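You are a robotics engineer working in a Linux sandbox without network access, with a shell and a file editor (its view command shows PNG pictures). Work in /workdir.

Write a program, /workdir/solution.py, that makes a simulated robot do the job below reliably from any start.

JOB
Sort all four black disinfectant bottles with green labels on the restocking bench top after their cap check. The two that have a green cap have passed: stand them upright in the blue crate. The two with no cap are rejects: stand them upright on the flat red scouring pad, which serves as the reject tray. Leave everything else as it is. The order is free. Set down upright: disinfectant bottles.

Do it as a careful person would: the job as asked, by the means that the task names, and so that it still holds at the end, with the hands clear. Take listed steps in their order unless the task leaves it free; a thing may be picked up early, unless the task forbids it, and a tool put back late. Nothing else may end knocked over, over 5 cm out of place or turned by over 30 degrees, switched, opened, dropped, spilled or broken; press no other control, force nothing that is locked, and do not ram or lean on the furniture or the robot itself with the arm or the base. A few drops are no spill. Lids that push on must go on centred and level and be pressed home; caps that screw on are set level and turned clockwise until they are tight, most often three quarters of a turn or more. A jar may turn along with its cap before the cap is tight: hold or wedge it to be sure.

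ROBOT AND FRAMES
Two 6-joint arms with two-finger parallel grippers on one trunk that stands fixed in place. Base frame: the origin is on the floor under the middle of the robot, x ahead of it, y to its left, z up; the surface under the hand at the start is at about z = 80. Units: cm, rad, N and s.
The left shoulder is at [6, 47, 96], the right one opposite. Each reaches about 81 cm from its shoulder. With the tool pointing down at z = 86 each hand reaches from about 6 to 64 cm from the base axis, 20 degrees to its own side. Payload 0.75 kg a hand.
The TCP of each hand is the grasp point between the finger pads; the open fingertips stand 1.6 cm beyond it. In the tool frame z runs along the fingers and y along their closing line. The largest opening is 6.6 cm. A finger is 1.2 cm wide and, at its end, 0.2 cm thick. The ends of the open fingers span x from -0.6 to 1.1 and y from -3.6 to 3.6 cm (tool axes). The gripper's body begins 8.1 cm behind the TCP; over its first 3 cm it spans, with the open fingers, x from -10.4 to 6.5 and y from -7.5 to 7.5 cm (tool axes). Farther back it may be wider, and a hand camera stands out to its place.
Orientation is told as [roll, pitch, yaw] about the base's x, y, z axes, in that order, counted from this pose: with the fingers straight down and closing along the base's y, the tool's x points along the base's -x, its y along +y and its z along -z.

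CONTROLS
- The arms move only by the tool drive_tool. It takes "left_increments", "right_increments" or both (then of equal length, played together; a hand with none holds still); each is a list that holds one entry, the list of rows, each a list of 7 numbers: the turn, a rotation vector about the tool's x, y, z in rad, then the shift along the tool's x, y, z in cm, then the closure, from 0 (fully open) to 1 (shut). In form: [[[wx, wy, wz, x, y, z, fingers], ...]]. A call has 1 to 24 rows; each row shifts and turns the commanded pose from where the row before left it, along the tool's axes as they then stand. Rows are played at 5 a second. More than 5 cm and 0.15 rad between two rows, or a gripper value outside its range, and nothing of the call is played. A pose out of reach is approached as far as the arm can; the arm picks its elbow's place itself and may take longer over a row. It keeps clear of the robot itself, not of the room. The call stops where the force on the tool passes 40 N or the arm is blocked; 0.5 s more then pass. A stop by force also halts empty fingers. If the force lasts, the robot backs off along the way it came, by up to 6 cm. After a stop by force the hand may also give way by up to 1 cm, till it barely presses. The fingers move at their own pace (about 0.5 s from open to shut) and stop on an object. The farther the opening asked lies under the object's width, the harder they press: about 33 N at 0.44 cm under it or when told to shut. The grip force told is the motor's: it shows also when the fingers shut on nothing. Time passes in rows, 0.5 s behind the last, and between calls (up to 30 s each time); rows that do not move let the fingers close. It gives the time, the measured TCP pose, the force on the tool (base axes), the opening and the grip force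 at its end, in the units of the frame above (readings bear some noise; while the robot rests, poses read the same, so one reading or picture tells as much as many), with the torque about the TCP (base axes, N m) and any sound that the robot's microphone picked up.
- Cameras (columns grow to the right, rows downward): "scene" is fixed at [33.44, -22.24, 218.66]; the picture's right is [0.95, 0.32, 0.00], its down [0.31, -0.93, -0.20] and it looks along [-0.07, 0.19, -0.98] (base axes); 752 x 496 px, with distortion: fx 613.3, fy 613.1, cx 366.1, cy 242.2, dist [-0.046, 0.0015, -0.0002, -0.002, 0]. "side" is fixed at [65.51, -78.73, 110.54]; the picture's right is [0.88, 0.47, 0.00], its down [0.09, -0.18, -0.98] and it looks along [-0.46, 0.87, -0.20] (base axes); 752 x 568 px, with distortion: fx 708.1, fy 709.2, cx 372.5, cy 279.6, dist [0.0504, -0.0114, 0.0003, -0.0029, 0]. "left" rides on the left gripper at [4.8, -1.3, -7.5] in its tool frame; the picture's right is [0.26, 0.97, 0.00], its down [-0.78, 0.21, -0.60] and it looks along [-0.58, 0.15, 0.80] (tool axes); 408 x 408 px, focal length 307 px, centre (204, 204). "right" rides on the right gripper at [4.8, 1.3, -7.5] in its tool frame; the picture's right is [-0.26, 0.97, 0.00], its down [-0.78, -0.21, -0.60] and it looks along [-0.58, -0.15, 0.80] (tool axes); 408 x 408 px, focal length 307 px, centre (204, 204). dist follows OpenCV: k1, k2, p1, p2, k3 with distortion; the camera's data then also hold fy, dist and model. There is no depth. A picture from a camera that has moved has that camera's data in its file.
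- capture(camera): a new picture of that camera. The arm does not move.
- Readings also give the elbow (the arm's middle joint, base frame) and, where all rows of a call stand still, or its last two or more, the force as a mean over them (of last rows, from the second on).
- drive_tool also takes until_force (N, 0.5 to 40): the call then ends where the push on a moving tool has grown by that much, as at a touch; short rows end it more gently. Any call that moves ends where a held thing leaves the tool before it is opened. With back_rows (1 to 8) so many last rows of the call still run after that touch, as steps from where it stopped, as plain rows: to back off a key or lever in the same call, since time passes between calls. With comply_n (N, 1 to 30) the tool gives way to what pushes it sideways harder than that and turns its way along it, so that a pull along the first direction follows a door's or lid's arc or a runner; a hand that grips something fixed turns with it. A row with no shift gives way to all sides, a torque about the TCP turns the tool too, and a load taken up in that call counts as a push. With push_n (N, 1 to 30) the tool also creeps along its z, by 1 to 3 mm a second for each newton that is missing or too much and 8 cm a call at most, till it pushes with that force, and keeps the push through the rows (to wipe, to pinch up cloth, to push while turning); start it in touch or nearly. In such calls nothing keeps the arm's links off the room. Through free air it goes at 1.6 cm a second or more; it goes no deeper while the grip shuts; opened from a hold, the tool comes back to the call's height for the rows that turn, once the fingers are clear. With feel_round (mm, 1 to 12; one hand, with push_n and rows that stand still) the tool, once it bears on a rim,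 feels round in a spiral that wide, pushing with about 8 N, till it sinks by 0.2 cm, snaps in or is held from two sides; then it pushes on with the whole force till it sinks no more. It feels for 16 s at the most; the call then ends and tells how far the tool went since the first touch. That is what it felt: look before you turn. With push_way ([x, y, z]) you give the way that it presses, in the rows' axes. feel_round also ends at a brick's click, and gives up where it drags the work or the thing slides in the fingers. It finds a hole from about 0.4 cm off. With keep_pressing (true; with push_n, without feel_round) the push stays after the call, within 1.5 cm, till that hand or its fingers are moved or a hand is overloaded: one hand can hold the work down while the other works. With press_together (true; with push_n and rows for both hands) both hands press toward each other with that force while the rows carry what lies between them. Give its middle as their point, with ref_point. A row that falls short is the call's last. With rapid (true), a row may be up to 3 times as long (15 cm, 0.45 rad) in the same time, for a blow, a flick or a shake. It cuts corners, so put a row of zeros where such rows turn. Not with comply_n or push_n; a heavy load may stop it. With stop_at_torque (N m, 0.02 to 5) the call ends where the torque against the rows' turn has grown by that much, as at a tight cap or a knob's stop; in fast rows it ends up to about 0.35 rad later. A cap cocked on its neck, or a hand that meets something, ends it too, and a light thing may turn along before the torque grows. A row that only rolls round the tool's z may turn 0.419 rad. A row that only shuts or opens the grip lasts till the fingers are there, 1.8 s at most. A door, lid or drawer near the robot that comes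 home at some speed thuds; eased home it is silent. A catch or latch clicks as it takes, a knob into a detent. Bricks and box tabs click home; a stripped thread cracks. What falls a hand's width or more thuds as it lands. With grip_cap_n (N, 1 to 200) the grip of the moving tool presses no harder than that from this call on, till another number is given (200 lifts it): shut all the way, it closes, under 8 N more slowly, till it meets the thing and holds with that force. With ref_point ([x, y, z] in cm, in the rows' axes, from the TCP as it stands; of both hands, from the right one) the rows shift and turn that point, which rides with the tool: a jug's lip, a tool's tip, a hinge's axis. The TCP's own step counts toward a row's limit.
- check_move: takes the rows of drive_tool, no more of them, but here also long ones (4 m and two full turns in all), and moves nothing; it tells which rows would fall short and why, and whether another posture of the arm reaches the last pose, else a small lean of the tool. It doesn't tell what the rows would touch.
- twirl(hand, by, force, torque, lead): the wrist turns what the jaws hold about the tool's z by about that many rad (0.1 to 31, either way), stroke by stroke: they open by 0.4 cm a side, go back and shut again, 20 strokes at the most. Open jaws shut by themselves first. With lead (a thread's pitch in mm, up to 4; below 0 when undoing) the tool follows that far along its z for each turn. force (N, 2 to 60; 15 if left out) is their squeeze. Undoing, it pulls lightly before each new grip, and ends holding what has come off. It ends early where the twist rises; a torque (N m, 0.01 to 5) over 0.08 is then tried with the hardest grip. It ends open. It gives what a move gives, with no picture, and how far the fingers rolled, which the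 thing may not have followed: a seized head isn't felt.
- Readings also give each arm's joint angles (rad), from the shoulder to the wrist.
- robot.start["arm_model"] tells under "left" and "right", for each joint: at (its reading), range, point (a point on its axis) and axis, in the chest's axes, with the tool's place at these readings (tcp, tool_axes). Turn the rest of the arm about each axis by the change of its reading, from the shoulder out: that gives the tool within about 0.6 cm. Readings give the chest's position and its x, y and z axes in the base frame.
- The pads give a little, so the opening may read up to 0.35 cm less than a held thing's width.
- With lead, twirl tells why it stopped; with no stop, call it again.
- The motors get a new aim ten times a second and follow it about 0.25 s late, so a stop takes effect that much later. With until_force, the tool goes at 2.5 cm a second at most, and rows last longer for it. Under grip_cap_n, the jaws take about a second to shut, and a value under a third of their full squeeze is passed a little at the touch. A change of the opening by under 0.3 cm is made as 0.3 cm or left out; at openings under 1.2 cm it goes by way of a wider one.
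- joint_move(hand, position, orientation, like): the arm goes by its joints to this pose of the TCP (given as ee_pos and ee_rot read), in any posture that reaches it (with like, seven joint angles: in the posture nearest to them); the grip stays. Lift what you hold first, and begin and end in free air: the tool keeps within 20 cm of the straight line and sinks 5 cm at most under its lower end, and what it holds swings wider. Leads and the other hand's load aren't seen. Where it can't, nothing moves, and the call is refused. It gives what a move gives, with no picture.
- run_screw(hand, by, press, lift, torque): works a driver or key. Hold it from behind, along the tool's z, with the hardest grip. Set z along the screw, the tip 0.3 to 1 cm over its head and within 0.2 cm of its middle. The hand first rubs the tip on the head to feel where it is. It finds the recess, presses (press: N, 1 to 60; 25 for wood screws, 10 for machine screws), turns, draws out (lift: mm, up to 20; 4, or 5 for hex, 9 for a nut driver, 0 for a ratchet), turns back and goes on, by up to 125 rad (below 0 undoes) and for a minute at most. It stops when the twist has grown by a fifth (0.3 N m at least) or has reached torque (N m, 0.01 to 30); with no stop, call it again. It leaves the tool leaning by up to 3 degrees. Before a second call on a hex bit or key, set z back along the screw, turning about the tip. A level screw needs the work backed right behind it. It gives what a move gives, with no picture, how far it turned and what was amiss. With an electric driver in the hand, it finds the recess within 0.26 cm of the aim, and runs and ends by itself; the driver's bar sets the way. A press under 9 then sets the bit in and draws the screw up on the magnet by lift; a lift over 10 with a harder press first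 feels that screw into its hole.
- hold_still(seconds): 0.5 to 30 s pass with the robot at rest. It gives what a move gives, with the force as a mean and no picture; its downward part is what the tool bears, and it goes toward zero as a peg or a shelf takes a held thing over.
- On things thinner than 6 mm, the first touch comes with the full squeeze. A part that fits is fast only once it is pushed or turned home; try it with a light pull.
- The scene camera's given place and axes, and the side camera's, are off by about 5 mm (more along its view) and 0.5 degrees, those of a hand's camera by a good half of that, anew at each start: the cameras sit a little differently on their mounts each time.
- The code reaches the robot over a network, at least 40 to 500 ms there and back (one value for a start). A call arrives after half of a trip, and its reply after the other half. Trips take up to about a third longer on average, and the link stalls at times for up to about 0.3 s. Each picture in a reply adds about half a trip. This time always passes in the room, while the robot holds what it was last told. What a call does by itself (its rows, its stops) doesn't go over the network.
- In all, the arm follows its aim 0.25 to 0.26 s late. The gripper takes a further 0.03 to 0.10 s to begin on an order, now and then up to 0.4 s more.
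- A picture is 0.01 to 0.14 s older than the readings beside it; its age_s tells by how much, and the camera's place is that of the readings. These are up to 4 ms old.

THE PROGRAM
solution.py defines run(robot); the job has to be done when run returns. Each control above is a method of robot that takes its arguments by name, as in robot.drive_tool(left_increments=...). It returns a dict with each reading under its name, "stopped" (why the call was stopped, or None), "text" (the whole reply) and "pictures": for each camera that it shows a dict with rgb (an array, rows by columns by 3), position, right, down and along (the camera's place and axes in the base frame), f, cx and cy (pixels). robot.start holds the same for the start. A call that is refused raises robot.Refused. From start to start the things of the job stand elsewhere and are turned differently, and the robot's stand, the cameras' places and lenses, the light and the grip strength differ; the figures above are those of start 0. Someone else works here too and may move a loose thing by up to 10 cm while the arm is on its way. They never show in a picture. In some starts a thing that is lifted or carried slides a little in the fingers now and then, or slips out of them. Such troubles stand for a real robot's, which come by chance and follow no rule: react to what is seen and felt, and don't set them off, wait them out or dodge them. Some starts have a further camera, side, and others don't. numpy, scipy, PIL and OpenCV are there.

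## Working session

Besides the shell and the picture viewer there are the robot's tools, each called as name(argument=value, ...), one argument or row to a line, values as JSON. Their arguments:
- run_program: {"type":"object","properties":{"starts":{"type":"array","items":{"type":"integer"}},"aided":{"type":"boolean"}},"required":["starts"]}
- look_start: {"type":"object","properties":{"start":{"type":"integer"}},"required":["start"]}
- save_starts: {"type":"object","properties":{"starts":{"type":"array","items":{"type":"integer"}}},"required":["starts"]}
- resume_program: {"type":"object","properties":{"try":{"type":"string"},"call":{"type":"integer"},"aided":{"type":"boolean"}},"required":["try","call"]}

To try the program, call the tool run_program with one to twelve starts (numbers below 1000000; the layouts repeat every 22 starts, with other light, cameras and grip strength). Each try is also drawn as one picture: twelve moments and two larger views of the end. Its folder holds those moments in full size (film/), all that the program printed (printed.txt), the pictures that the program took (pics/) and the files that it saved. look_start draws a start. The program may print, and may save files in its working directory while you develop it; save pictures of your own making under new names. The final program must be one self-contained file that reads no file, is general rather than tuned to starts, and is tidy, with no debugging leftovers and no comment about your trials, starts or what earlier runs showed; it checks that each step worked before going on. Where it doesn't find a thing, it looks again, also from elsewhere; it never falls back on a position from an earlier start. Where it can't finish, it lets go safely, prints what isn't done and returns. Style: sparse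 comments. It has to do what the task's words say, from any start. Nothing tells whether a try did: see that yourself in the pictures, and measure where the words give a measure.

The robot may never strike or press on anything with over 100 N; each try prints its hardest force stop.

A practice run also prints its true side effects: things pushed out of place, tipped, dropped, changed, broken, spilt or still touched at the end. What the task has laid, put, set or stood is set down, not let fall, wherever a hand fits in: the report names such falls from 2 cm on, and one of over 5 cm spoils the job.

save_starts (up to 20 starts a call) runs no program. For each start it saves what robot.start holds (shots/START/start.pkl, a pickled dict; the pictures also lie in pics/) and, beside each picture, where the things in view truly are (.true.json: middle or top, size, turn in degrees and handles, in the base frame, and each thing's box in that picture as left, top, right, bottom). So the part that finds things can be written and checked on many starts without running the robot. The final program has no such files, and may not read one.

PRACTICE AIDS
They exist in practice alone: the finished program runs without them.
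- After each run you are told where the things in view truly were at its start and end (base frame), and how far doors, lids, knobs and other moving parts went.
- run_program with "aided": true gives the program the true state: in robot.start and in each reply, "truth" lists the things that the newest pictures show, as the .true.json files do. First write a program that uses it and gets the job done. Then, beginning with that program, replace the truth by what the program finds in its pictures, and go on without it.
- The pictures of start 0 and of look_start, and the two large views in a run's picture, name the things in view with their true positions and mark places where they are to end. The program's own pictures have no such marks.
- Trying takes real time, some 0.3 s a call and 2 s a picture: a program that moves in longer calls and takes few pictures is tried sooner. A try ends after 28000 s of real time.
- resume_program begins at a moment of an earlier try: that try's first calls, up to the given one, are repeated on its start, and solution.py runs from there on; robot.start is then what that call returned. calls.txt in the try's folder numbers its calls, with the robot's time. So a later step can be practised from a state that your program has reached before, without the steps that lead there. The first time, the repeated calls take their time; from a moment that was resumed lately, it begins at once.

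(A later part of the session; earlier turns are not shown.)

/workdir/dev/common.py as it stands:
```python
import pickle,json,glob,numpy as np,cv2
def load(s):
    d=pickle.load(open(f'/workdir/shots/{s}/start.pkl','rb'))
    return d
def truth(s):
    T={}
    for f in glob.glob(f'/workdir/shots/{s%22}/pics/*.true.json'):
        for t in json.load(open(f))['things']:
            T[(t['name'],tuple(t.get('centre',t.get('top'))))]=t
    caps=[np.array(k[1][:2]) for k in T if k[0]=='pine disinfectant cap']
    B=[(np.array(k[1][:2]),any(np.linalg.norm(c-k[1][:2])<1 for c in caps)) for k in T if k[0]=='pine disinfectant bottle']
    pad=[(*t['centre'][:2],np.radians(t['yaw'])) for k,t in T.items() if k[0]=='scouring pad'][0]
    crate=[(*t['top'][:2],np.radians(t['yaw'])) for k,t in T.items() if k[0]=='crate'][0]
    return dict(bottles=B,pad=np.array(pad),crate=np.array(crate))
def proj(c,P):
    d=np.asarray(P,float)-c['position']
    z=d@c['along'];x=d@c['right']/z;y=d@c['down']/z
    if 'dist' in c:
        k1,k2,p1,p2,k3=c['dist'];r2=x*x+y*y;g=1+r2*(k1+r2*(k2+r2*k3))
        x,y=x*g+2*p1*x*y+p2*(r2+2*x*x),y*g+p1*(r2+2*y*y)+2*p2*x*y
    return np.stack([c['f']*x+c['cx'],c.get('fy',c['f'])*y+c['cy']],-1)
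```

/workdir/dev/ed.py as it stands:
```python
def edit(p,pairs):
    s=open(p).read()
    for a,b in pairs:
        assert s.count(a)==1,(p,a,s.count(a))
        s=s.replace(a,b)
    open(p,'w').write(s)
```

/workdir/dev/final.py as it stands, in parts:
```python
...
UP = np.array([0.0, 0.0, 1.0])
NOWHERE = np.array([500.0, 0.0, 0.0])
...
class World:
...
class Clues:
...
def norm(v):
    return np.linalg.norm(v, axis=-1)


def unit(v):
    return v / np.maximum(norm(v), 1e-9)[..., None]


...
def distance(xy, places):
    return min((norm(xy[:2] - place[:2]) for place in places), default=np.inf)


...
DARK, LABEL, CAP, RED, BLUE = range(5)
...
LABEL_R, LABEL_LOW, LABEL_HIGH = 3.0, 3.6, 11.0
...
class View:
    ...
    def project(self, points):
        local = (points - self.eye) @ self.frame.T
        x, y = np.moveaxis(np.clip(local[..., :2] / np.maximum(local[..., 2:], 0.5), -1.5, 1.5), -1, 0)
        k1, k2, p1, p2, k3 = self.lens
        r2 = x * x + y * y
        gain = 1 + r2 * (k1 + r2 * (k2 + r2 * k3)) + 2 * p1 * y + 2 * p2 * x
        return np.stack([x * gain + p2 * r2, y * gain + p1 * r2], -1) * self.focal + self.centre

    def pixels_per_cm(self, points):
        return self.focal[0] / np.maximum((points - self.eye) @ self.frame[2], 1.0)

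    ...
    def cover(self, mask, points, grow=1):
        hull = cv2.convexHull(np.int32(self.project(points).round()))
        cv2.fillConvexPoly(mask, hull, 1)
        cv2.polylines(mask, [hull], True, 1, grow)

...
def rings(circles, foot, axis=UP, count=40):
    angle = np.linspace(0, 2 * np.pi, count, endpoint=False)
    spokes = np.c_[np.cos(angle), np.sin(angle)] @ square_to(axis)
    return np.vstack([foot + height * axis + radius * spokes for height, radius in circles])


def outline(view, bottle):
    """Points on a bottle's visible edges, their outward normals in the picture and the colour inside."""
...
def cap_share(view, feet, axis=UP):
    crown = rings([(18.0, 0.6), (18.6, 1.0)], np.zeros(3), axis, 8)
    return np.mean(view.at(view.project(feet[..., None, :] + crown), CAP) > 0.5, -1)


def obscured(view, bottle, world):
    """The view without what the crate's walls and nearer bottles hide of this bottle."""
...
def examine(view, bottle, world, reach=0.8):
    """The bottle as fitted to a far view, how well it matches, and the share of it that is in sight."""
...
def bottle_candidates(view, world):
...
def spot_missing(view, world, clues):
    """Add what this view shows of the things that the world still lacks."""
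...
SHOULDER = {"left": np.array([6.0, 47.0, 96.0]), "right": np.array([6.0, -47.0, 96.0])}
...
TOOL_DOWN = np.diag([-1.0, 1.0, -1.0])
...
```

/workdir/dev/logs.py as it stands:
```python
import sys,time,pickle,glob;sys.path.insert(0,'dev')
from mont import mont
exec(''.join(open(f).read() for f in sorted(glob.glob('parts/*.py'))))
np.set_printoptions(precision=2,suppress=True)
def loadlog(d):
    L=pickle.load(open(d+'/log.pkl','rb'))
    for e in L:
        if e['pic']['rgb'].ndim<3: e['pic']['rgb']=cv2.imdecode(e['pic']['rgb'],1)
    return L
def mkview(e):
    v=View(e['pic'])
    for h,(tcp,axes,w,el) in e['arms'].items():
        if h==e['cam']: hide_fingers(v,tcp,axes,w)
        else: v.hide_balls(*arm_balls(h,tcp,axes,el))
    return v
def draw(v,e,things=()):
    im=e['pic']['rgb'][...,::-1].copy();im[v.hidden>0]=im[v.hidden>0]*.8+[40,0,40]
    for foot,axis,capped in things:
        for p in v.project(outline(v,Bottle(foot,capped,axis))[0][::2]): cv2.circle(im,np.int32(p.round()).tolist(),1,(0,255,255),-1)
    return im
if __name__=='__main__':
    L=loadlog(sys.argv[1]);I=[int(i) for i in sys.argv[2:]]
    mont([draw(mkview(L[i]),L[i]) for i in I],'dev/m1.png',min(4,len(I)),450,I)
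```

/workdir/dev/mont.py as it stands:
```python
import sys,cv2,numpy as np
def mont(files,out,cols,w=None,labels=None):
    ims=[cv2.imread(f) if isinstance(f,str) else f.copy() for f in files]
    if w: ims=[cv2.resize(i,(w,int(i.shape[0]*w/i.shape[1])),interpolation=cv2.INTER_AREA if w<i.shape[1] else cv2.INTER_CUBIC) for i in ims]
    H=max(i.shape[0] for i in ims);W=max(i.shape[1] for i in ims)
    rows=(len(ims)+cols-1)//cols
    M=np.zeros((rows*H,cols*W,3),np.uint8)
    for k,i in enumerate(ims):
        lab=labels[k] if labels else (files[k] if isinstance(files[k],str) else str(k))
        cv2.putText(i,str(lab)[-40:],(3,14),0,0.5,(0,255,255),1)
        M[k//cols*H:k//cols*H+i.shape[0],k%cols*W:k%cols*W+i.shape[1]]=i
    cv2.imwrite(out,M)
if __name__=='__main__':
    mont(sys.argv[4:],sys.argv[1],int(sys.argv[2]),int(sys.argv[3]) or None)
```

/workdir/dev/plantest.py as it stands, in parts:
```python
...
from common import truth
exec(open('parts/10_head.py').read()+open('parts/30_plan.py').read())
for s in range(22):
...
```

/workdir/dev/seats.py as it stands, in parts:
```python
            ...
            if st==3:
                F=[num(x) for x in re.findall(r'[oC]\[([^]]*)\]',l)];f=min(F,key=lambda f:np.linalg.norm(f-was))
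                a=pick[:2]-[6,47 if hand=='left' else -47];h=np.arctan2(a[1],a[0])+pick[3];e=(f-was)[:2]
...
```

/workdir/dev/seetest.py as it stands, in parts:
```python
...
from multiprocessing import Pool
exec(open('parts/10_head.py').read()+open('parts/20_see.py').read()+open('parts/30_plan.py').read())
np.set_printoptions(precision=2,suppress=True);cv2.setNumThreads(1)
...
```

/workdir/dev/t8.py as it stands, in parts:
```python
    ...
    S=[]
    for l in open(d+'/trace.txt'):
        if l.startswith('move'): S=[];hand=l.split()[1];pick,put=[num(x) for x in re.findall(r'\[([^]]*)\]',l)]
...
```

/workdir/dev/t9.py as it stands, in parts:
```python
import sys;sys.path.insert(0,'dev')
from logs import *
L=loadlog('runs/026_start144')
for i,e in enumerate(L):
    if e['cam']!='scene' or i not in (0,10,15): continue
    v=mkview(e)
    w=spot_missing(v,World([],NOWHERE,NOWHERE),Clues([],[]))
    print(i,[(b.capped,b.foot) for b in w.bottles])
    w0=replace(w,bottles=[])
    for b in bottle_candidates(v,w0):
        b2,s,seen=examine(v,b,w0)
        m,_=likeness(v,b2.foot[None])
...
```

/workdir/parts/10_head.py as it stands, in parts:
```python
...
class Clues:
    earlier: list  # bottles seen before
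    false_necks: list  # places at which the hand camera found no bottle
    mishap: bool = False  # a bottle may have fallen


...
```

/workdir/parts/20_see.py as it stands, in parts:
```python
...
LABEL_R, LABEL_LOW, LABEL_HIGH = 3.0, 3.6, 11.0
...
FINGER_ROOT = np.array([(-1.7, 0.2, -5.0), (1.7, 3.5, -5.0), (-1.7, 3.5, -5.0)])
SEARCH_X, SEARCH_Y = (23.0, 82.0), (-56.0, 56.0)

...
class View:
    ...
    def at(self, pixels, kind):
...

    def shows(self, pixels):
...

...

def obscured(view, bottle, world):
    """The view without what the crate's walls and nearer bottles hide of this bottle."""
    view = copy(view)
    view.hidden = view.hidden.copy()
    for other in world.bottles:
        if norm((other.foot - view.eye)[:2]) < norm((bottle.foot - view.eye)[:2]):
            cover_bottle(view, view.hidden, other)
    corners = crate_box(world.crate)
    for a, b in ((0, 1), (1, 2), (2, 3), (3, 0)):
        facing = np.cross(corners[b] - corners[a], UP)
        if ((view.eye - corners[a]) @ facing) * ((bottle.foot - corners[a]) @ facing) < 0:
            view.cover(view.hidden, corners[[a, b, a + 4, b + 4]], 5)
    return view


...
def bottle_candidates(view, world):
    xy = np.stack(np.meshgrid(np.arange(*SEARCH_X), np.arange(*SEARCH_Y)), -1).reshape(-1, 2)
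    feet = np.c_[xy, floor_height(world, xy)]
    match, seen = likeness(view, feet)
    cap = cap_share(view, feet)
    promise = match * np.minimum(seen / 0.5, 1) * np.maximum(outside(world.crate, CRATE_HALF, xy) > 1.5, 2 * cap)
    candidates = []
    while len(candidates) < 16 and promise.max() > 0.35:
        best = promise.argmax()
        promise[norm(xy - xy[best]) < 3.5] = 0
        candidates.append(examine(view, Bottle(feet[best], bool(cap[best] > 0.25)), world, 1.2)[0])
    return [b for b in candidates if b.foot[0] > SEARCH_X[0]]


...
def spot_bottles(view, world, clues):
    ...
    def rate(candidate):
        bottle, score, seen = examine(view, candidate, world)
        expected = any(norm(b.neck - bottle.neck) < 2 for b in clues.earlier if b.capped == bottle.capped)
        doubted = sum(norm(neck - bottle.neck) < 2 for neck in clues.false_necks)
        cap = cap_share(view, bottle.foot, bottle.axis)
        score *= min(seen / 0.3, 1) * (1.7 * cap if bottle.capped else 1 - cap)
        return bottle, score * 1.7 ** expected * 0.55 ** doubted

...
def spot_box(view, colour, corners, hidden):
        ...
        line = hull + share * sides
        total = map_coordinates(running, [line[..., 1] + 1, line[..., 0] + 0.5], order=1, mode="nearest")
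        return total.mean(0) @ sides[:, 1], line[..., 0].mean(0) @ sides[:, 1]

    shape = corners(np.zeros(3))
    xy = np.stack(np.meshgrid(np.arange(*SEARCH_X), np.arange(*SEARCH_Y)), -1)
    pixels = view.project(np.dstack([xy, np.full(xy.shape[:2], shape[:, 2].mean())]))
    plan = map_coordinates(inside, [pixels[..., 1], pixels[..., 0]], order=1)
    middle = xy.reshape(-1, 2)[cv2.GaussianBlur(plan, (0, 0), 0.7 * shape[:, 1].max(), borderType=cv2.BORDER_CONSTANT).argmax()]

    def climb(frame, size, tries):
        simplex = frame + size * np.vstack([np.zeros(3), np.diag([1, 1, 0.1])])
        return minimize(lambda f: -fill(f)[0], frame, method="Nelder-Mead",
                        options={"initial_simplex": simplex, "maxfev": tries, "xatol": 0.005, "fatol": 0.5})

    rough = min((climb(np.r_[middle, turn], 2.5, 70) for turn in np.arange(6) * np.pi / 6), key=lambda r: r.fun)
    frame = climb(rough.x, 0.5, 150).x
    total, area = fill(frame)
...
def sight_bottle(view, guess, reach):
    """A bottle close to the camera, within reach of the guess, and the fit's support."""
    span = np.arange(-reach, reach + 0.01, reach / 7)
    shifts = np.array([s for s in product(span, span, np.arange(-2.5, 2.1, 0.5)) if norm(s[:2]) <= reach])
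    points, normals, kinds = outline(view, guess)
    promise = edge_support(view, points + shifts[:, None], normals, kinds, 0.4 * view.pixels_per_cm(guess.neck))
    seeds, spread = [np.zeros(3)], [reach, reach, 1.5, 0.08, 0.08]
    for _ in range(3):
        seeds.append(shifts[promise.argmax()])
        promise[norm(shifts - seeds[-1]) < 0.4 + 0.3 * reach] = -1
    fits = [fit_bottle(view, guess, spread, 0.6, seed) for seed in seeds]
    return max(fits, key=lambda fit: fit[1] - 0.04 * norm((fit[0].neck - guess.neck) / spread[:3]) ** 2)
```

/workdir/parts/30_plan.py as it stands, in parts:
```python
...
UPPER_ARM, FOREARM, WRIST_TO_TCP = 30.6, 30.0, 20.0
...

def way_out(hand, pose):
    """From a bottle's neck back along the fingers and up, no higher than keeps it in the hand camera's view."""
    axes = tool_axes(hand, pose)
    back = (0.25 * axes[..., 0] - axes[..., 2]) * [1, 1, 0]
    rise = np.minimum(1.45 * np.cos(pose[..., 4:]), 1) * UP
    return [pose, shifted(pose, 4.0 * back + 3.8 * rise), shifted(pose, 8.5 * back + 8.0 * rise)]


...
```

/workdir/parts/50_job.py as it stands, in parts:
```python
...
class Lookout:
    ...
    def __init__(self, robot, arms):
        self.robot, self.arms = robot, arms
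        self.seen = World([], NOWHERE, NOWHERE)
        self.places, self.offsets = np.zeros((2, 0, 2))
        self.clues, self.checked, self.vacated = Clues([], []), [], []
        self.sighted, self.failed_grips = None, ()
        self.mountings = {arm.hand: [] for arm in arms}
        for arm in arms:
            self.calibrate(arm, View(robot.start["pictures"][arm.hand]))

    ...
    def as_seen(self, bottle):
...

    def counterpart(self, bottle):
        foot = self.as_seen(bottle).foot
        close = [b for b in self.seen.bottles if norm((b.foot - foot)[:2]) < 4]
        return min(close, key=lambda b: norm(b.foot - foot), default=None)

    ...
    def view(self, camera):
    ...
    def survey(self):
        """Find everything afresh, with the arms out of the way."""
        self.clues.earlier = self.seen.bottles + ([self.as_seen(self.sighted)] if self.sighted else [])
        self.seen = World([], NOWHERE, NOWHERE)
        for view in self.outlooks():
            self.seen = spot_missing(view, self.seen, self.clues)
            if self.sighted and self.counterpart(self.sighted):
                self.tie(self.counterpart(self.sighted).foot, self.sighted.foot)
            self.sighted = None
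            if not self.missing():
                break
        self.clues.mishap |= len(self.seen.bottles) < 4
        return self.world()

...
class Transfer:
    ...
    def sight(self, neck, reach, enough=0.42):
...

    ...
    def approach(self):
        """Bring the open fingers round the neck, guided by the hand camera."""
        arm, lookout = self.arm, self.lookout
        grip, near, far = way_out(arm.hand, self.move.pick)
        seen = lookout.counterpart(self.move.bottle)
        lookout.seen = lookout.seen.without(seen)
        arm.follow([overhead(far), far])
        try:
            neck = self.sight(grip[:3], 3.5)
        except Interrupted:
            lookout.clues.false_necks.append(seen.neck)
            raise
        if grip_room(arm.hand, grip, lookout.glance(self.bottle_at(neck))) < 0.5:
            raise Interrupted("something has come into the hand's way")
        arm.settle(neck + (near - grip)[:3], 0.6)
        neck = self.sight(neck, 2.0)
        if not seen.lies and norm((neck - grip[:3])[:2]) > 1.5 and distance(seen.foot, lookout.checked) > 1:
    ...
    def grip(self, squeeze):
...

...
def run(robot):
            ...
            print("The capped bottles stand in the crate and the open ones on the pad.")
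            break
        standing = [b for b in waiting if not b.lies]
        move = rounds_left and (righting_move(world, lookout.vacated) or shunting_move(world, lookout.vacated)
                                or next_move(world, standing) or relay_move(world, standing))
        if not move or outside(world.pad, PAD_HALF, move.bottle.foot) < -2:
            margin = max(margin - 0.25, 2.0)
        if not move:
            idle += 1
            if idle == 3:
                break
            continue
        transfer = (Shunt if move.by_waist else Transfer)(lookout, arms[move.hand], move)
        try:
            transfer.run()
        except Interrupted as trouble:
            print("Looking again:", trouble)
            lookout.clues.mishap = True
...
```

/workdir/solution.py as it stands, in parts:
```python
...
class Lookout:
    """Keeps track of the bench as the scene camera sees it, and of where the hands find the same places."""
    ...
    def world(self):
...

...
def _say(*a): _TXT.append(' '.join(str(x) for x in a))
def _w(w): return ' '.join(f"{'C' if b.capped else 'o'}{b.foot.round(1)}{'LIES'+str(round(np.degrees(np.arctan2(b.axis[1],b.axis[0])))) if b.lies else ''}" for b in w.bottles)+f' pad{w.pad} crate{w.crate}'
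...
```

save_starts(
  starts=[2040,2041,2042,2043,2044,2045,2046,2047,2048,2049,2050,2051,2052,2053,2054,2055,2056,2057,2058,2059],
)

```text
shots/2040: start.pkl, pics/000_scene.true.json, pics/000_right.true.json, pics/000_left.true.json, pics/000_side.true.json
shots/2041: start.pkl, pics/000_scene.true.json, pics/000_right.true.json, pics/000_left.true.json, pics/000_side.true.json
shots/2042: start.pkl, pics/000_scene.true.json, pics/000_right.true.json, pics/000_left.true.json, pics/000_side.true.json
shots/2043: start.pkl, pics/000_scene.true.json, pics/000_right.true.json, pics/000_left.true.json, pics/000_side.true.json
shots/2044: start.pkl, pics/000_scene.true.json, pics/000_right.true.json, pics/000_left.true.json, pics/000_side.true.json
shots/2045: start.pkl, pics/000_scene.true.json, pics/000_right.true.json, pics/000_left.true.json, pics/000_side.true.json
shots/2046: start.pkl, pics/000_scene.true.json, pics/000_right.true.json, pics/000_left.true.json, pics/000_side.true.json
shots/2047: start.pkl, pics/000_scene.true.json, pics/000_right.true.json, pics/000_left.true.json, pics/000_side.true.json
shots/2048: start.pkl, pics/000_scene.true.json, pics/000_right.true.json, pics/000_left.true.json, pics/000_side.true.json
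shots/2049: start.pkl, pics/000_scene.true.json, pics/000_right.true.json, pics/000_left.true.json, pics/000_side.true.json
shots/2050: start.pkl, pics/000_scene.true.json, pics/000_right.true.json, pics/000_left.true.json, pics/000_side.true.json
shots/2051: start.pkl, pics/000_scene.true.json, pics/000_right.true.json, pics/000_left.true.json, pics/000_side.true.json
shots/2052: start.pkl, pics/000_scene.true.json, pics/000_right.true.json, pics/000_left.true.json, pics/000_side.true.json
shots/2053: start.pkl, pics/000_scene.true.json, pics/000_right.true.json, pics/000_left.true.json
shots/2054: start.pkl, pics/000_scene.true.json, pics/000_right.true.json, pics/000_left.true.json, pics/000_side.true.json
shots/2055: start.pkl, pics/000_scene.true.json, pics/000_right.true.json, pics/000_left.true.json, pics/000_side.true.json
shots/2056: start.pkl, pics/000_scene.true.json, pics/000_right.true.json, pics/000_left.true.json, pics/000_side.true.json
shots/2057: start.pkl, pics/000_scene.true.json, pics/000_right.true.json, pics/000_left.true.json, pics/000_side.true.json
shots/2058: start.pkl, pics/000_scene.true.json, pics/000_right.true.json, pics/000_left.true.json, pics/000_side.true.json
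shots/2059: start.pkl, pics/000_scene.true.json, pics/000_right.true.json, pics/000_left.true.json, pics/000_side.true.json
```

save_starts(
  starts=[2060,2061,2062,2063,2064,2065,2066,2067,2068,2069,2070,2071,2072,2073,2074,2075,2076,2077,2078,2079],
)

```text
shots/2060: start.pkl, pics/000_scene.true.json, pics/000_right.true.json, pics/000_left.true.json, pics/000_side.true.json
shots/2061: start.pkl, pics/000_scene.true.json, pics/000_right.true.json, pics/000_left.true.json, pics/000_side.true.json
shots/2062: start.pkl, pics/000_scene.true.json, pics/000_right.true.json, pics/000_left.true.json, pics/000_side.true.json
shots/2063: start.pkl, pics/000_scene.true.json, pics/000_right.true.json, pics/000_left.true.json, pics/000_side.true.json
shots/2064: start.pkl, pics/000_scene.true.json, pics/000_right.true.json, pics/000_left.true.json, pics/000_side.true.json
shots/2065: start.pkl, pics/000_scene.true.json, pics/000_right.true.json, pics/000_left.true.json, pics/000_side.true.json
shots/2066: start.pkl, pics/000_scene.true.json, pics/000_right.true.json, pics/000_left.true.json, pics/000_side.true.json
shots/2067: start.pkl, pics/000_scene.true.json, pics/000_right.true.json, pics/000_left.true.json, pics/000_side.true.json
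shots/2068: start.pkl, pics/000_scene.true.json, pics/000_right.true.json, pics/000_left.true.json, pics/000_side.true.json
shots/2069: start.pkl, pics/000_scene.true.json, pics/000_right.true.json, pics/000_left.true.json, pics/000_side.true.json
shots/2070: start.pkl, pics/000_scene.true.json, pics/000_right.true.json, pics/000_left.true.json, pics/000_side.true.json
shots/2071: start.pkl, pics/000_scene.true.json, pics/000_right.true.json, pics/000_left.true.json, pics/000_side.true.json
shots/2072: start.pkl, pics/000_scene.true.json, pics/000_right.true.json, pics/000_left.true.json, pics/000_side.true.json
shots/2073: start.pkl, pics/000_scene.true.json, pics/000_right.true.json, pics/000_left.true.json, pics/000_side.true.json
shots/2074: start.pkl, pics/000_scene.true.json, pics/000_right.true.json, pics/000_left.true.json, pics/000_side.true.json
shots/2075: start.pkl, pics/000_scene.true.json, pics/000_right.true.json, pics/000_left.true.json, pics/000_side.true.json
shots/2076: start.pkl, pics/000_scene.true.json, pics/000_right.true.json, pics/000_left.true.json, pics/000_side.true.json
shots/2077: start.pkl, pics/000_scene.true.json, pics/000_right.true.json, pics/000_left.true.json, pics/000_side.true.json
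shots/2078: start.pkl, pics/000_scene.true.json, pics/000_right.true.json, pics/000_left.true.json, pics/000_side.true.json
shots/2079: start.pkl, pics/000_scene.true.json, pics/000_right.true.json, pics/000_left.true.json, pics/000_side.true.json
```

```bash
cd /workdir && cat > dev/cands.py <<'EOF'
import sys,re,os;sys.path.insert(0,'dev')
from logs import *
from common import truth,load
from multiprocessing import Pool
cv2.setNumThreads(1)
num=lambda s:np.array([float(x) for x in s.replace(',',' ').split()])
def crop(v,e,b):
    c=v.project(b.foot+9*UP);k=130/(26*v.pixels_per_cm(b.foot+9*UP))
    M=np.array([[k,0,65-k*c[0]],[0,k,65-k*c[1]]]);im=cv2.warpAffine(e['pic']['rgb'][...,::-1].copy(),M,(130,130),flags=cv2.INTER_CUBIC)
    h=cv2.warpAffine(v.hidden,M,(130,130));im[h>0]=im[h>0]*.8+[40,0,40]
    for p in v.project(outline(v,b)[0][::3]): cv2.circle(im,np.int32((M@np.r_[p,1]).round()).tolist(),0,(0,255,255),-1)
    return im
def entries(d):
    if d.startswith('shots'):
        s=int(d.split('/')[1]);D=load(s)
        arms={h:(np.array(D[h+'_ee_pos']),Rotation.from_euler('xyz',D[h+'_ee_rot']).as_matrix()@TOOL_DOWN,6.6,np.array(D[h+'_elbow'])) for h in SHOULDER}
        for c in ('scene','side'):
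            if c in D['pictures']: yield f's{s}{c[1]}',dict(pic=D['pictures'][c],cam=c,arms=arms),[b for b,_ in truth(s)['bottles']]
    else:
        s=int(d.split('start')[1]);L=loadlog(d)
        B=[b for b,_ in truth(s)['bottles']]
        for l in open(d+'/trace.txt'):
            if l.startswith('survey'): B+=[x[:2] for x in map(num,re.findall(r' [oC]\[([^]]*)\]',l)) if x[2]>80.5]
        for i,e in enumerate(L):
            if e['cam']=='scene' and 'arms' in e and all(a[0][0]<26 and a[0][2]>106 and abs(a[0][1])>30 for a in e['arms'].values()):
                yield f'{s}.{i}',e,B
def cases():
    return sorted(glob.glob('shots/*'))+[d for d in sorted(glob.glob('runs/0*')) if d[5:8] in ('015','019','020','026') and os.path.exists(d+'/log.pkl') and d[-3:] not in ('105','126')]
def one(d):
    out=[]
    for name,e,B in entries(d):
        v=mkview(e);w=spot_missing(v,World([],NOWHERE,NOWHERE),Clues([],[]))
        C=[]
        for b in w.bottles+bottle_candidates(v,w):
            adm=any(b is x for x in w.bottles)
            b2,s,seen=examine(v,b,w)
            if s<.15 or distance(b2.foot,C)<5.3: continue
            C.append(b2.foot);vo=obscured(v,b2,w)
            m=np.zeros_like(v.hidden);v.cover(m,rings([(LABEL_LOW,3),(LABEL_HIGH,3)],b2.foot))
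            green=((v.maps[...,LABEL]>.4)&(m>0)&(vo.hidden==0)).sum()/v.pixels_per_cm(b2.waist)**2
            out.append(dict(name=name,true=distance(b2.foot,B)<(3 if name[-1]!='i' else 6),adm=adm,s=s,seen=seen,green=green,cap=float(cap_share(v,b2.foot)),capped=b2.capped,foot=b2.foot,el=unit(v.eye-b2.waist)[2],im=crop(vo,e,b2)))
    return out
if __name__=='__main__':
    R=sum(Pool(2).map(one,cases(),1),[]);pickle.dump(R,open('dev/cands.pkl','wb'));print(len(R))
EOF
ls runs | cut -c1-3 | uniq -c | tr '\n' ';'; time python3 dev/cands.py
```

```text
      2 003;      4 004;     12 005;      4 006;      4 007;      3 008;      8 009;      1 010;      1 011;      1 012;      1 013;      1 014;      4 015;      1 016;      3 017;      4 018;     12 019;     10 020;      1 021;      1 022;      1 023;      1 024;      1 025;     12 026;
Still running in the background as job /tmp/bash_jobs.1000/ea0c507deff6 (pid 8339).
```

```bash
cd /workdir; J=/tmp/bash_jobs.1000/ea0c507deff6; ls $J; cat $J/rc $J/stdout $J/stderr 2>/dev/null; ps aux | grep cands | head; ls -la dev/cands.pkl
```

```text
pid
rc
stderr
stdout
waiter
0
      2 003;      4 004;     12 005;      4 006;      4 007;      3 008;      8 009;      1 010;      1 011;      1 012;      1 013;      1 014;      4 015;      1 016;      3 017;      4 018;     12 019;     10 020;      1 021;      1 022;      1 023;      1 024;      1 025;     12 026;2071

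real	11m18.312s
user	22m3.528s
sys	0m9.490s
agent     8376  0.0  0.0   4320  2676 ?        S    14:25   0:00 grep cands
-rw-r--r-- 1 agent agent 105534093 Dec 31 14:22 dev/cands.pkl
```

```bash
cd /workdir && cat > dev/t10.py <<'EOF'
import sys,pickle,numpy as np;sys.path.insert(0,'dev')
from mont import mont
R=pickle.load(open('dev/cands.pkl','rb'))
for r in R: r['r']=r['s']*min(r['seen']/.3,1)*(1.7*r['cap'] if r['capped'] else 1-r['cap'])
S=[r for r in R if r['name'][-1]!='i']
F=sorted([r for r in S if not r['true']],key=lambda r:-r['r'])
T=[r for r in S if r['true'] and r['r']>.3]
print(len(F),len(T))
for r in F[:24]: print(r['name'],r['foot'].round(0),r['capped'],r['adm'],*[f'{k}{r[k]:.2f}' for k in ('r','seen','green','el')])
O=[r for r in T if not r['capped']]
print('green pct',np.percentile([r['green'] for r in O],[0,1,3,5,10,25,50]).round(1),'seen',np.percentile([r['seen'] for r in O],[0,1,3,5,10,25]).round(2))
O=sorted(O,key=lambda r:r['green'])[:20]
X=F[:20]+O
mont([r['im'] for r in X],'dev/m1.png',10,None,[f"{r['r']:.2f} g{r['green']:.0f} s{r['seen']:.1f}" for r in X])
EOF
python3 dev/t10.py
```

```text
271 1270
s2060c [30.  3. 80.] True True r1.08 seen1.00 green22.93 el0.71
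s2038c [33.  0. 80.] True True r1.05 seen0.93 green0.00 el0.59
s2060c [26. 22. 80.] True True r1.02 seen1.00 green20.30 el0.76
127.14 [ 37. -31.  80.] False True r0.82 seen1.00 green0.00 el0.52
127.0 [ 38. -31.  80.] False True r0.82 seen1.00 green0.00 el0.52
127.4 [ 38. -31.  80.] False True r0.81 seen1.00 green30.42 el0.52
s2060c [ 26. -28.  80.] False True r0.73 seen1.00 green0.00 el0.60
144.0 [ 84. -11.  80.] False True r0.64 seen0.43 green0.00 el0.99
144.15 [ 84. -11.  80.] False True r0.64 seen0.43 green0.00 el0.99
144.33 [ 84. -11.  80.] False True r0.63 seen0.43 green0.00 el0.99
144.10 [ 84. -11.  80.] False True r0.63 seen0.43 green0.00 el0.99
144.46 [ 84. -11.  80.] False True r0.62 seen0.43 green0.00 el0.99
s2051c [55. 50. 80.] False False r0.49 seen0.40 green0.00 el0.94
s2016c [ 79. -17.  80.] False False r0.47 seen0.74 green0.00 el0.99
s19c [23. -4. 80.] False True r0.40 seen0.33 green0.00 el0.98
s2038c [29. 19. 80.] True True r0.40 seen0.14 green8.04 el0.53
109.24 [80. -4. 80.] False False r0.39 seen0.36 green0.00 el0.98
s2020c [ 80. -46.  80.] True False r0.38 seen0.41 green0.03 el0.94
109.53 [80. -4. 80.] False False r0.38 seen0.36 green0.00 el0.98
109.28 [80. -4. 80.] False False r0.37 seen0.36 green0.00 el0.98
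109.40 [80. -4. 80.] False False r0.37 seen0.36 green0.00 el0.98
112.48 [ 79. -23.  80.] False False r0.36 seen0.83 green0.00 el0.99
112.11 [ 79. -23.  80.] False False r0.36 seen0.83 green0.00 el0.99
112.0 [ 79. -23.  80.] False False r0.36 seen0.83 green0.00 el0.99
green pct [0. 0. 0. 0. 0. 0. 0.] seen [0.18 0.22 0.43 0.55 0.75 1.  ]
```

View /workdir/dev/m1.png

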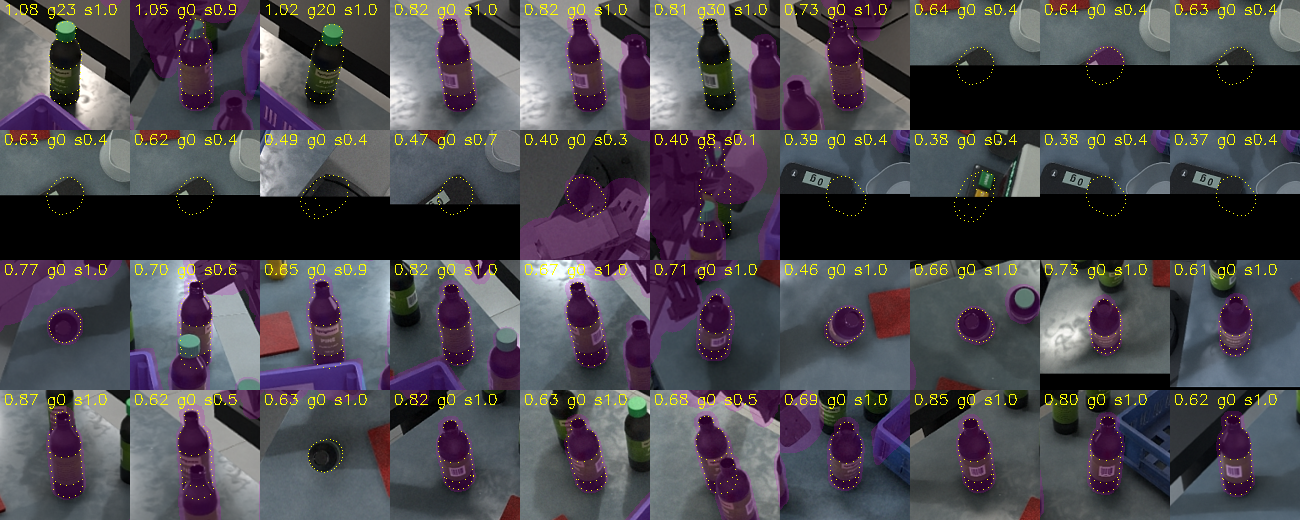

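```bash
cd /workdir && cat > dev/t11.py <<'EOF'
import sys,pickle,json,glob,numpy as np;sys.path.insert(0,'dev')
from common import *
np.set_printoptions(precision=1,suppress=True)
R=pickle.load(open('dev/cands.pkl','rb'))
for s in (2060,2038):
    own={tuple(t['centre']) for f in glob.glob(f'shots/{s}/pics/*.true.json') for t in json.load(open(f))['things'] if t['name']=='pine disinfectant bottle'}
    print(s,s%22,own,[b for b,_ in truth(s)['bottles']],[r['foot'] for r in R if r['name']==f's{s}c' and r['adm']],load(s)['pictures']['scene']['position'])
E=[]
for r in R:
    if r['adm'] and r['name'][0]=='s' and r['name'][-1]=='c' and r['s']>.5:
        s=int(r['name'][1:-1]);E.append((min(np.linalg.norm(b-r['foot'][:2]) for b,_ in truth(s)['bottles']),s))
E.sort();print(np.percentile([e[0] for e in E],[50,75,90,95,99]),[(round(a,1),b,b%22) for a,b in E[-12:]])
D=[min(np.hypot(b[0]-6,b[1]-y) for y in(47,-47)) for s in range(22) for b,_ in truth(s)['bottles']];print(np.sort(D)[-6:],sorted(b[0] for s in range(22) for b,_ in truth(s)['bottles'])[:6])
EOF
python3 dev/t11.py; grep -n "" runs/020_start127/trace.txt | head -14 | cut -c1-200
```

```text
2060 14 {(29.2, 23.1, 89.3), (45.3, -17.6, 89.3), (32.5, 3.6, 89.3), (28.8, -26.5, 89.3)} [array([29.2, 23.1]), array([32.5,  3.6]), array([ 45.3, -17.6]), array([ 28.8, -26.5])] [array([29.6,  2.5, 80. ]), array([26.3, 22.3, 80. ]), array([ 42.7, -19. ,  80. ]), array([ 25.6, -28.1,  80. ])] [ 82.4  50.5 159.8]
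2038 14 {(29.2, 23.1, 89.3), (45.3, -17.6, 89.3), (32.5, 3.6, 89.3), (28.8, -26.5, 89.3)} [array([29.2, 23.1]), array([32.5,  3.6]), array([ 45.3, -17.6]), array([ 28.8, -26.5])] [array([32.8,  0.4, 80. ]), array([ 45.2, -20.3,  80. ]), array([ 29. , -29.2,  80. ]), array([29.3, 19.4, 80. ])] [ 62.7 -98.8 163.5]
[0.9 1.3 1.8 2.1 3. ] [(np.float64(2.7), 2038, 14), (np.float64(2.7), 2038, 14), (np.float64(2.8), 2018, 16), (np.float64(2.8), 2049, 3), (np.float64(2.9), 2049, 3), (np.float64(2.9), 2060, 14), (np.float64(2.9), 31, 9), (np.float64(3.0), 2060, 14), (np.float64(3.1), 2060, 14), (np.float64(3.2), 2038, 14), (np.float64(3.6), 2060, 14), (np.float64(3.7), 2038, 14)]
[56.2 56.3 58.1 59.5 62.1 62.5] [np.float64(26.7), np.float64(27.2), np.float64(27.8), np.float64(28.2), np.float64(28.2), np.float64(28.4)]
1:survey C[31.2  3.3 80. ] o[ 37.5 -31.   80. ] o[ 34.1 -17.4  80. ] C[33.7 29.3 80. ] pad[ 58.73 -19.98   2.15] crate[54.6  20.67  1.59] local []
2:move right [ 37.52 -31.02  97.7    0.     0.52] [ 61.51 -22.58  98.6    0.     0.52]
3:  sight 1 [ 39.43 -28.15  97.17] moved [ 1.91  2.87 -0.53] tool [-3.81  1.73 12.05] axis [ 1.7 -1.9] w 6.6
4:  glance C[31.2  3.3 80. ] o[ 34.1 -17.4  80. ] C[33.7 29.3 80. ] pad[ 58.73 -19.98   2.15] crate[54.6  20.67  1.59]
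5:  sight 3 [ 39.2  -28.04  97.34] moved [-0.23  0.11  0.17] tool [-0.43  0.18  4.47] axis [ 1.8 -1.3] w 6.6
6:  tie [ 37.52 -31.03  80.  ] [1.68 2.99]
7:survey C[31.3  3.3 80. ] o[ 34.1 -17.4  80. ] C[33.7 29.3 80. ] o[ 37.5 -31.   80. ] pad[ 58.73 -19.97   2.15] crate[54.51 20.88  1.57] local []
8:move right [ 35.51 -14.84  97.7    0.     0.61] [ 62.85 -20.17  98.6    0.     0.61]
9:  sight 5 [ 35.7  -15.    97.11] moved [ 0.18 -0.16 -0.59] tool [-0.67 -0.15 10.79] axis [ 2.  -1.5] w 6.6
10:  glance C[31.3  3.3 80. ] C[33.7 29.3 80. ] o[ 37.5 -31.   80. ] pad[ 58.73 -19.97   2.15] crate[54.51 20.88  1.57]
11:  sight 7 [ 35.71 -15.    97.36] moved [0.02 0.   0.25] tool [-0.59  0.02  4.7 ] axis [ 2.2 -1.2] w 6.6
12:  sight 8 [ 35.76 -14.96  97.48] moved [0.04 0.04 0.12] tool [-0.51  0.07  0.4 ] axis [ 2.7 -0.9] w 6.6
13:  tie [ 34.07 -17.41  80.  ] [1.69 2.45]
14:  sight 9 [ 35.62 -15.33 100.69] moved [ 0.01 -0.12 -0.1 ] tool [-0.22 -0.09  0.54] axis [1.6 0.2] w 2.7
```

```bash
cd /workdir && cp -r parts dev/parts_v11 && cat > dev/e1.py <<'EOF'
import sys;sys.path.insert(0,'dev')
from ed import edit
edit('parts/20_see.py',[
("SEARCH_X, SEARCH_Y = (23.0, 82.0), (-56.0, 56.0)","SEARCH_X, SEARCH_Y = (21.0, 80.0), (-56.0, 56.0)"),
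("""def obscured(view, bottle, world):""","""def shows_label(view, bottle):
    band = view.project(rings([(height, LABEL_R) for height in (5, 7.5, 10)], bottle.foot, bottle.axis))
    return np.mean((view.at(band, LABEL) > 0.4) & view.shows(band)) > 0.1


def obscured(view, bottle, world):"""),
("    return [b for b in candidates if b.foot[0] > SEARCH_X[0]]","    return [b for b in candidates if SEARCH_X[0] < b.foot[0] < SEARCH_X[1]]"),
("""        score *= min(seen / 0.3, 1) * (1.7 * cap if bottle.capped else 1 - cap)
""","""        needed = 0.3 if bottle.capped or shows_label(view, bottle) else 0.9
        score *= min(seen / needed, 1) * (1.7 * cap if bottle.capped else 1 - cap)
"""),
("    span = np.arange(-reach, reach + 0.01, reach / 7)","    span = np.arange(-reach, reach + 0.01, min(reach / 7, 0.5))"),
("""    middle = xy.reshape(-1, 2)[cv2.GaussianBlur(plan, (0, 0), 0.7 * shape[:, 1].max(), borderType=cv2.BORDER_CONSTANT).argmax()]
""","""    plan = cv2.GaussianBlur(plan, (0, 0), 0.7 * shape[:, 1].max(), borderType=cv2.BORDER_CONSTANT)
    middle = xy.reshape(-1, 2)[plan.argmax()]
"""),
])
edit('parts/10_head.py',[("false_necks: list  # places at which the hand camera found no bottle","false_necks: list  # places at which no bottle could be found or reached")])
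edit('parts/50_job.py',[
("norm((b.foot - foot)[:2]) < 4]","norm((b.foot - foot)[:2]) < 5]"),
("""        self.clues.earlier = self.seen.bottles + ([self.as_seen(self.sighted)] if self.sighted else [])
""","""        untouched = [b for b in self.clues.earlier if b in self.seen.bottles]
        self.clues.earlier = untouched + ([self.as_seen(self.sighted)] if self.sighted else [])
"""),
("""        self.clues.mishap |= len(self.seen.bottles) < 4
""","""        self.clues.earlier = self.seen.bottles
        self.clues.mishap |= len(self.seen.bottles) < 4
"""),
("neck = self.sight(grip[:3], 3.5)","neck = self.sight(grip[:3], 3.5 if len(lookout.places) else 5.0)"),
("""            idle += 1
""","""            lookout.clues.false_necks += [lookout.as_seen(b).neck for b in waiting]
            idle += 1
"""),
])
EOF
python3 dev/e1.py && python3 dev/t9.py | grep -v '^  '; python3 - <<'EOF'
import sys;sys.path.insert(0,'/workdir/dev')
from common import *
from itertools import combinations
print(sorted(round(min(np.linalg.norm(a[0]-b[0]) for a,b in combinations(truth(s)['bottles'],2)),1) for s in range(22)))
print(max(truth(s)['pad'][0] for s in range(22)),max(truth(s)['crate'][0] for s in range(22)),max(b[0] for s in range(22) for b,_ in truth(s)['bottles']))
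EOF
```

```text
0 [(True, array([38.11, 32.44, 80.  ])), (True, array([38.45,  9.02, 80.  ])), (False, array([40.63, -6.18, 80.  ])), (False, array([ 45.24, -21.6 ,  80.  ]))]
10 [(True, array([38.08, 32.45, 80.  ])), (True, array([38.44,  9.02, 80.  ])), (False, array([ 45.24, -21.59,  80.  ])), (False, array([58.93, -7.08, 80.9 ]))]
15 [(True, array([38.1 , 32.44, 80.  ])), (True, array([38.49,  9.01, 80.  ])), (False, array([ 45.17, -21.57,  80.  ])), (False, array([58.94, -7.09, 80.9 ]))]
[np.float64(9.1), np.float64(9.8), np.float64(10.0), np.float64(10.0), np.float64(10.3), np.float64(10.6), np.float64(10.7), np.float64(10.9), np.float64(11.4), np.float64(11.7), np.float64(12.1), np.float64(12.4), np.float64(13.0), np.float64(13.0), np.float64(13.6), np.float64(14.1), np.float64(14.1), np.float64(14.2), np.float64(15.7), np.float64(16.9), np.float64(18.7), np.float64(21.0)]
69.0 65.5 49.9
```

```bash
cd /workdir && cat > dev/e1.py <<'EOF'
import sys;sys.path.insert(0,'dev')
from ed import edit
edit('parts/50_job.py',[
("""            lookout.clues.false_necks += [lookout.as_seen(b).neck for b in waiting]
""",""),
("""        self.clues.earlier = self.seen.bottles
""","""        self.clues.earlier = self.seen.bottles
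        self.clues.false_necks += [b.neck for b in self.seen.bottles if beyond_reach(b)]
"""),
])
edit('parts/30_plan.py',[
("""def way_out(hand, pose):""","""def beyond_reach(bottle):
    return distance(bottle.neck, SHOULDER.values()) > UPPER_ARM + FOREARM + 0.85 * WRIST_TO_TCP


def way_out(hand, pose):"""),
])
EOF
python3 dev/e1.py && (time python3 dev/seetest.py) 2>&1 | tail -12
```

```text
730 [0.   0.38 0.42 0.45 0.53 0.62] 11 [0.84 0.47 0.47 0.47 0.47 0.46 0.45 0.45 0.43 0.37 0.34] 273.61319231987

real	4m34.101s
user	8m52.339s
sys	0m1.714s
```

View /workdir/dev/m1.png

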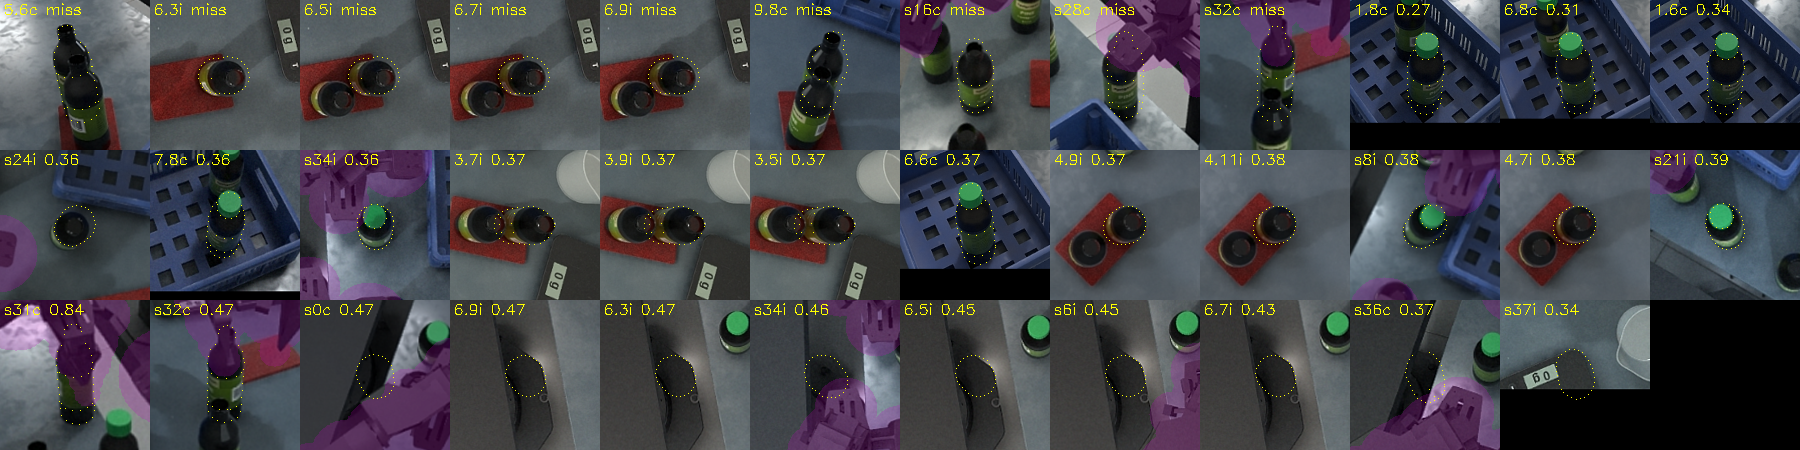

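```bash
cd /workdir && cat > dev/e1.py <<'EOF'
import sys;sys.path.insert(0,'dev')
from ed import edit
edit('parts/20_see.py',[
("SEARCH_X, SEARCH_Y = (21.0, 80.0), (-56.0, 56.0)\n","SEARCH_X, SEARCH_Y = (21.0, 80.0), (-56.0, 56.0)\nTRUNK_FRONT = 23.5  # dark shapes nearer than this belong to the robot\n"),
("""        needed = 0.3 if bottle.capped or shows_label(view, bottle) else 0.9
        score *= min(seen / needed, 1) * (1.7 * cap if bottle.capped else 1 - cap)
""","""        green = bottle.capped or shows_label(view, bottle)
        score *= min(seen / 0.3, 1) if green else min(seen / 0.9, 1) * (bottle.foot[0] > TRUNK_FRONT)
        score *= 1.7 * cap if bottle.capped else 1 - cap
"""),
])
EOF
python3 dev/e1.py && (time python3 dev/seetest.py) 2>&1 | tail -12
```

```text
730 [0.34 0.4  0.43 0.45 0.53 0.62] 3 [0.84 0.47 0.34] 271.5439238548279

real	4m31.961s
user	8m49.784s
sys	0m1.196s
```

View /workdir/dev/m1.png

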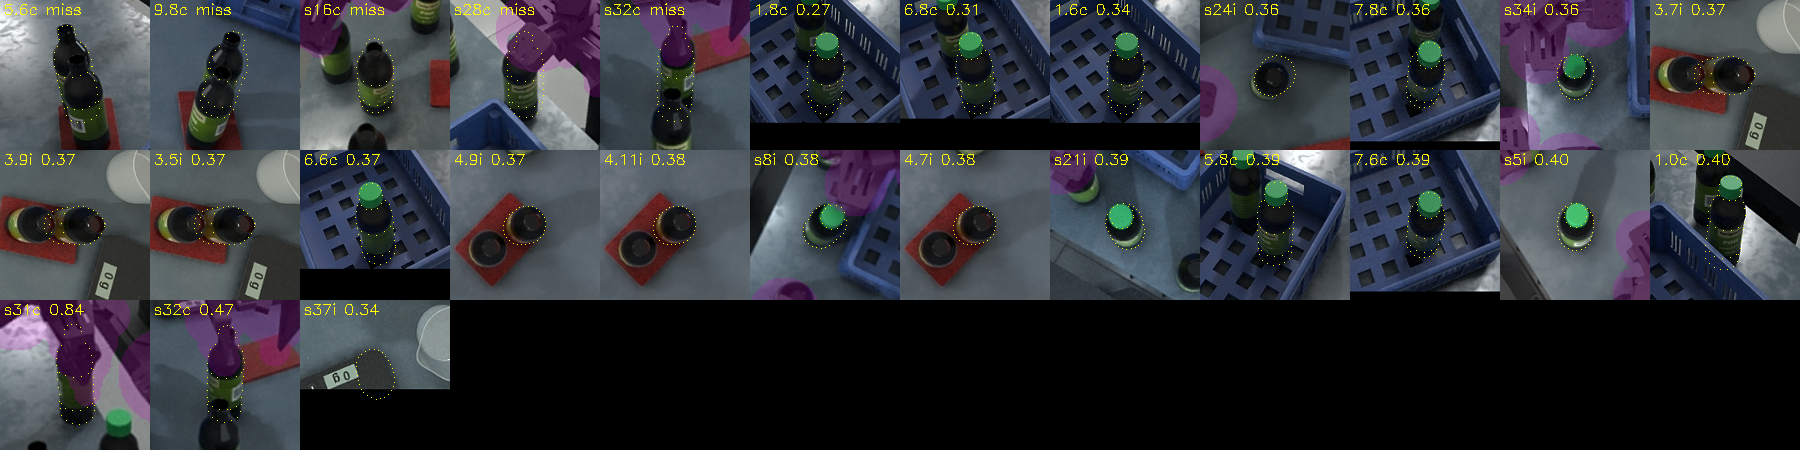

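```bash
cd /workdir && ls dev | tr '\n' ' '; cat dev/build.sh; cat > dev/stale.py <<'EOF'


# dev: make the survey stale, as if a thing had been elsewhere when it was taken
_nm=next_move;_N=[0];_sv=Lookout.survey;_MODE=[None]
def _survey(self):
    _sv(self);k=_N[0]
    if _MODE[0] is None: _MODE[0]=int(abs(self.seen.crate[0])*100)%2;_say('MODE',_MODE[0])
    d=[np.array([3.5,-6.,0]),np.array([-2.,3.,0])][_MODE[0]]
    if k==0:
        self.seen.bottles[:]=[b if b.capped else replace(b,foot=b.foot+d) for b in self.seen.bottles]
    elif not any(b.foot[2]>80.5 for b in self.seen.bottles) and k in(1,2): self.seen=replace(self.seen,pad=self.seen.pad+[-4,-5,.3])
    elif k==5: self.seen=replace(self.seen,crate=self.seen.crate+[2,-6,.15])
    _say('STALE',k,_w(self.seen));return self.world()
Lookout.survey=_survey
def next_move(w,s):
    _N[0]+=1
    if _N[0]==5: _say('RELAY');return None
    return _nm(w,s)
EOF
sh dev/build.sh dev/stale.py; tail -3 solution.py
```

```text
aided1.py build.sh cands.pkl cands.py common.py e1.py ed.py exp1.py exp2.py final.py fits.pkl handstat.py handtest.py knock.py log.py logs.py m1.png m2.png m3.png margin.py mont.py parts_v10 parts_v11 parts_v9 plantest.py regress.py resumed.py score.py seats.py see.out seetest.py sights.py summ.py t.py t1.py t10.py t11.py t2.py t3.py t4.py t5.py t6.py t7.py t8.py t9.py cd /workdir; cat parts/*.py > dev/final.py
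if [ "$1" = final ]; then cp dev/final.py solution.py; else cat dev/final.py dev/log.py "$@" > solution.py; fi
python3 -c "import ast;ast.parse(open('solution.py').read())"; wc -l solution.py
1395 solution.py
    _N[0]+=1
    if _N[0]==5: _say('RELAY');return None
    return _nm(w,s)
```

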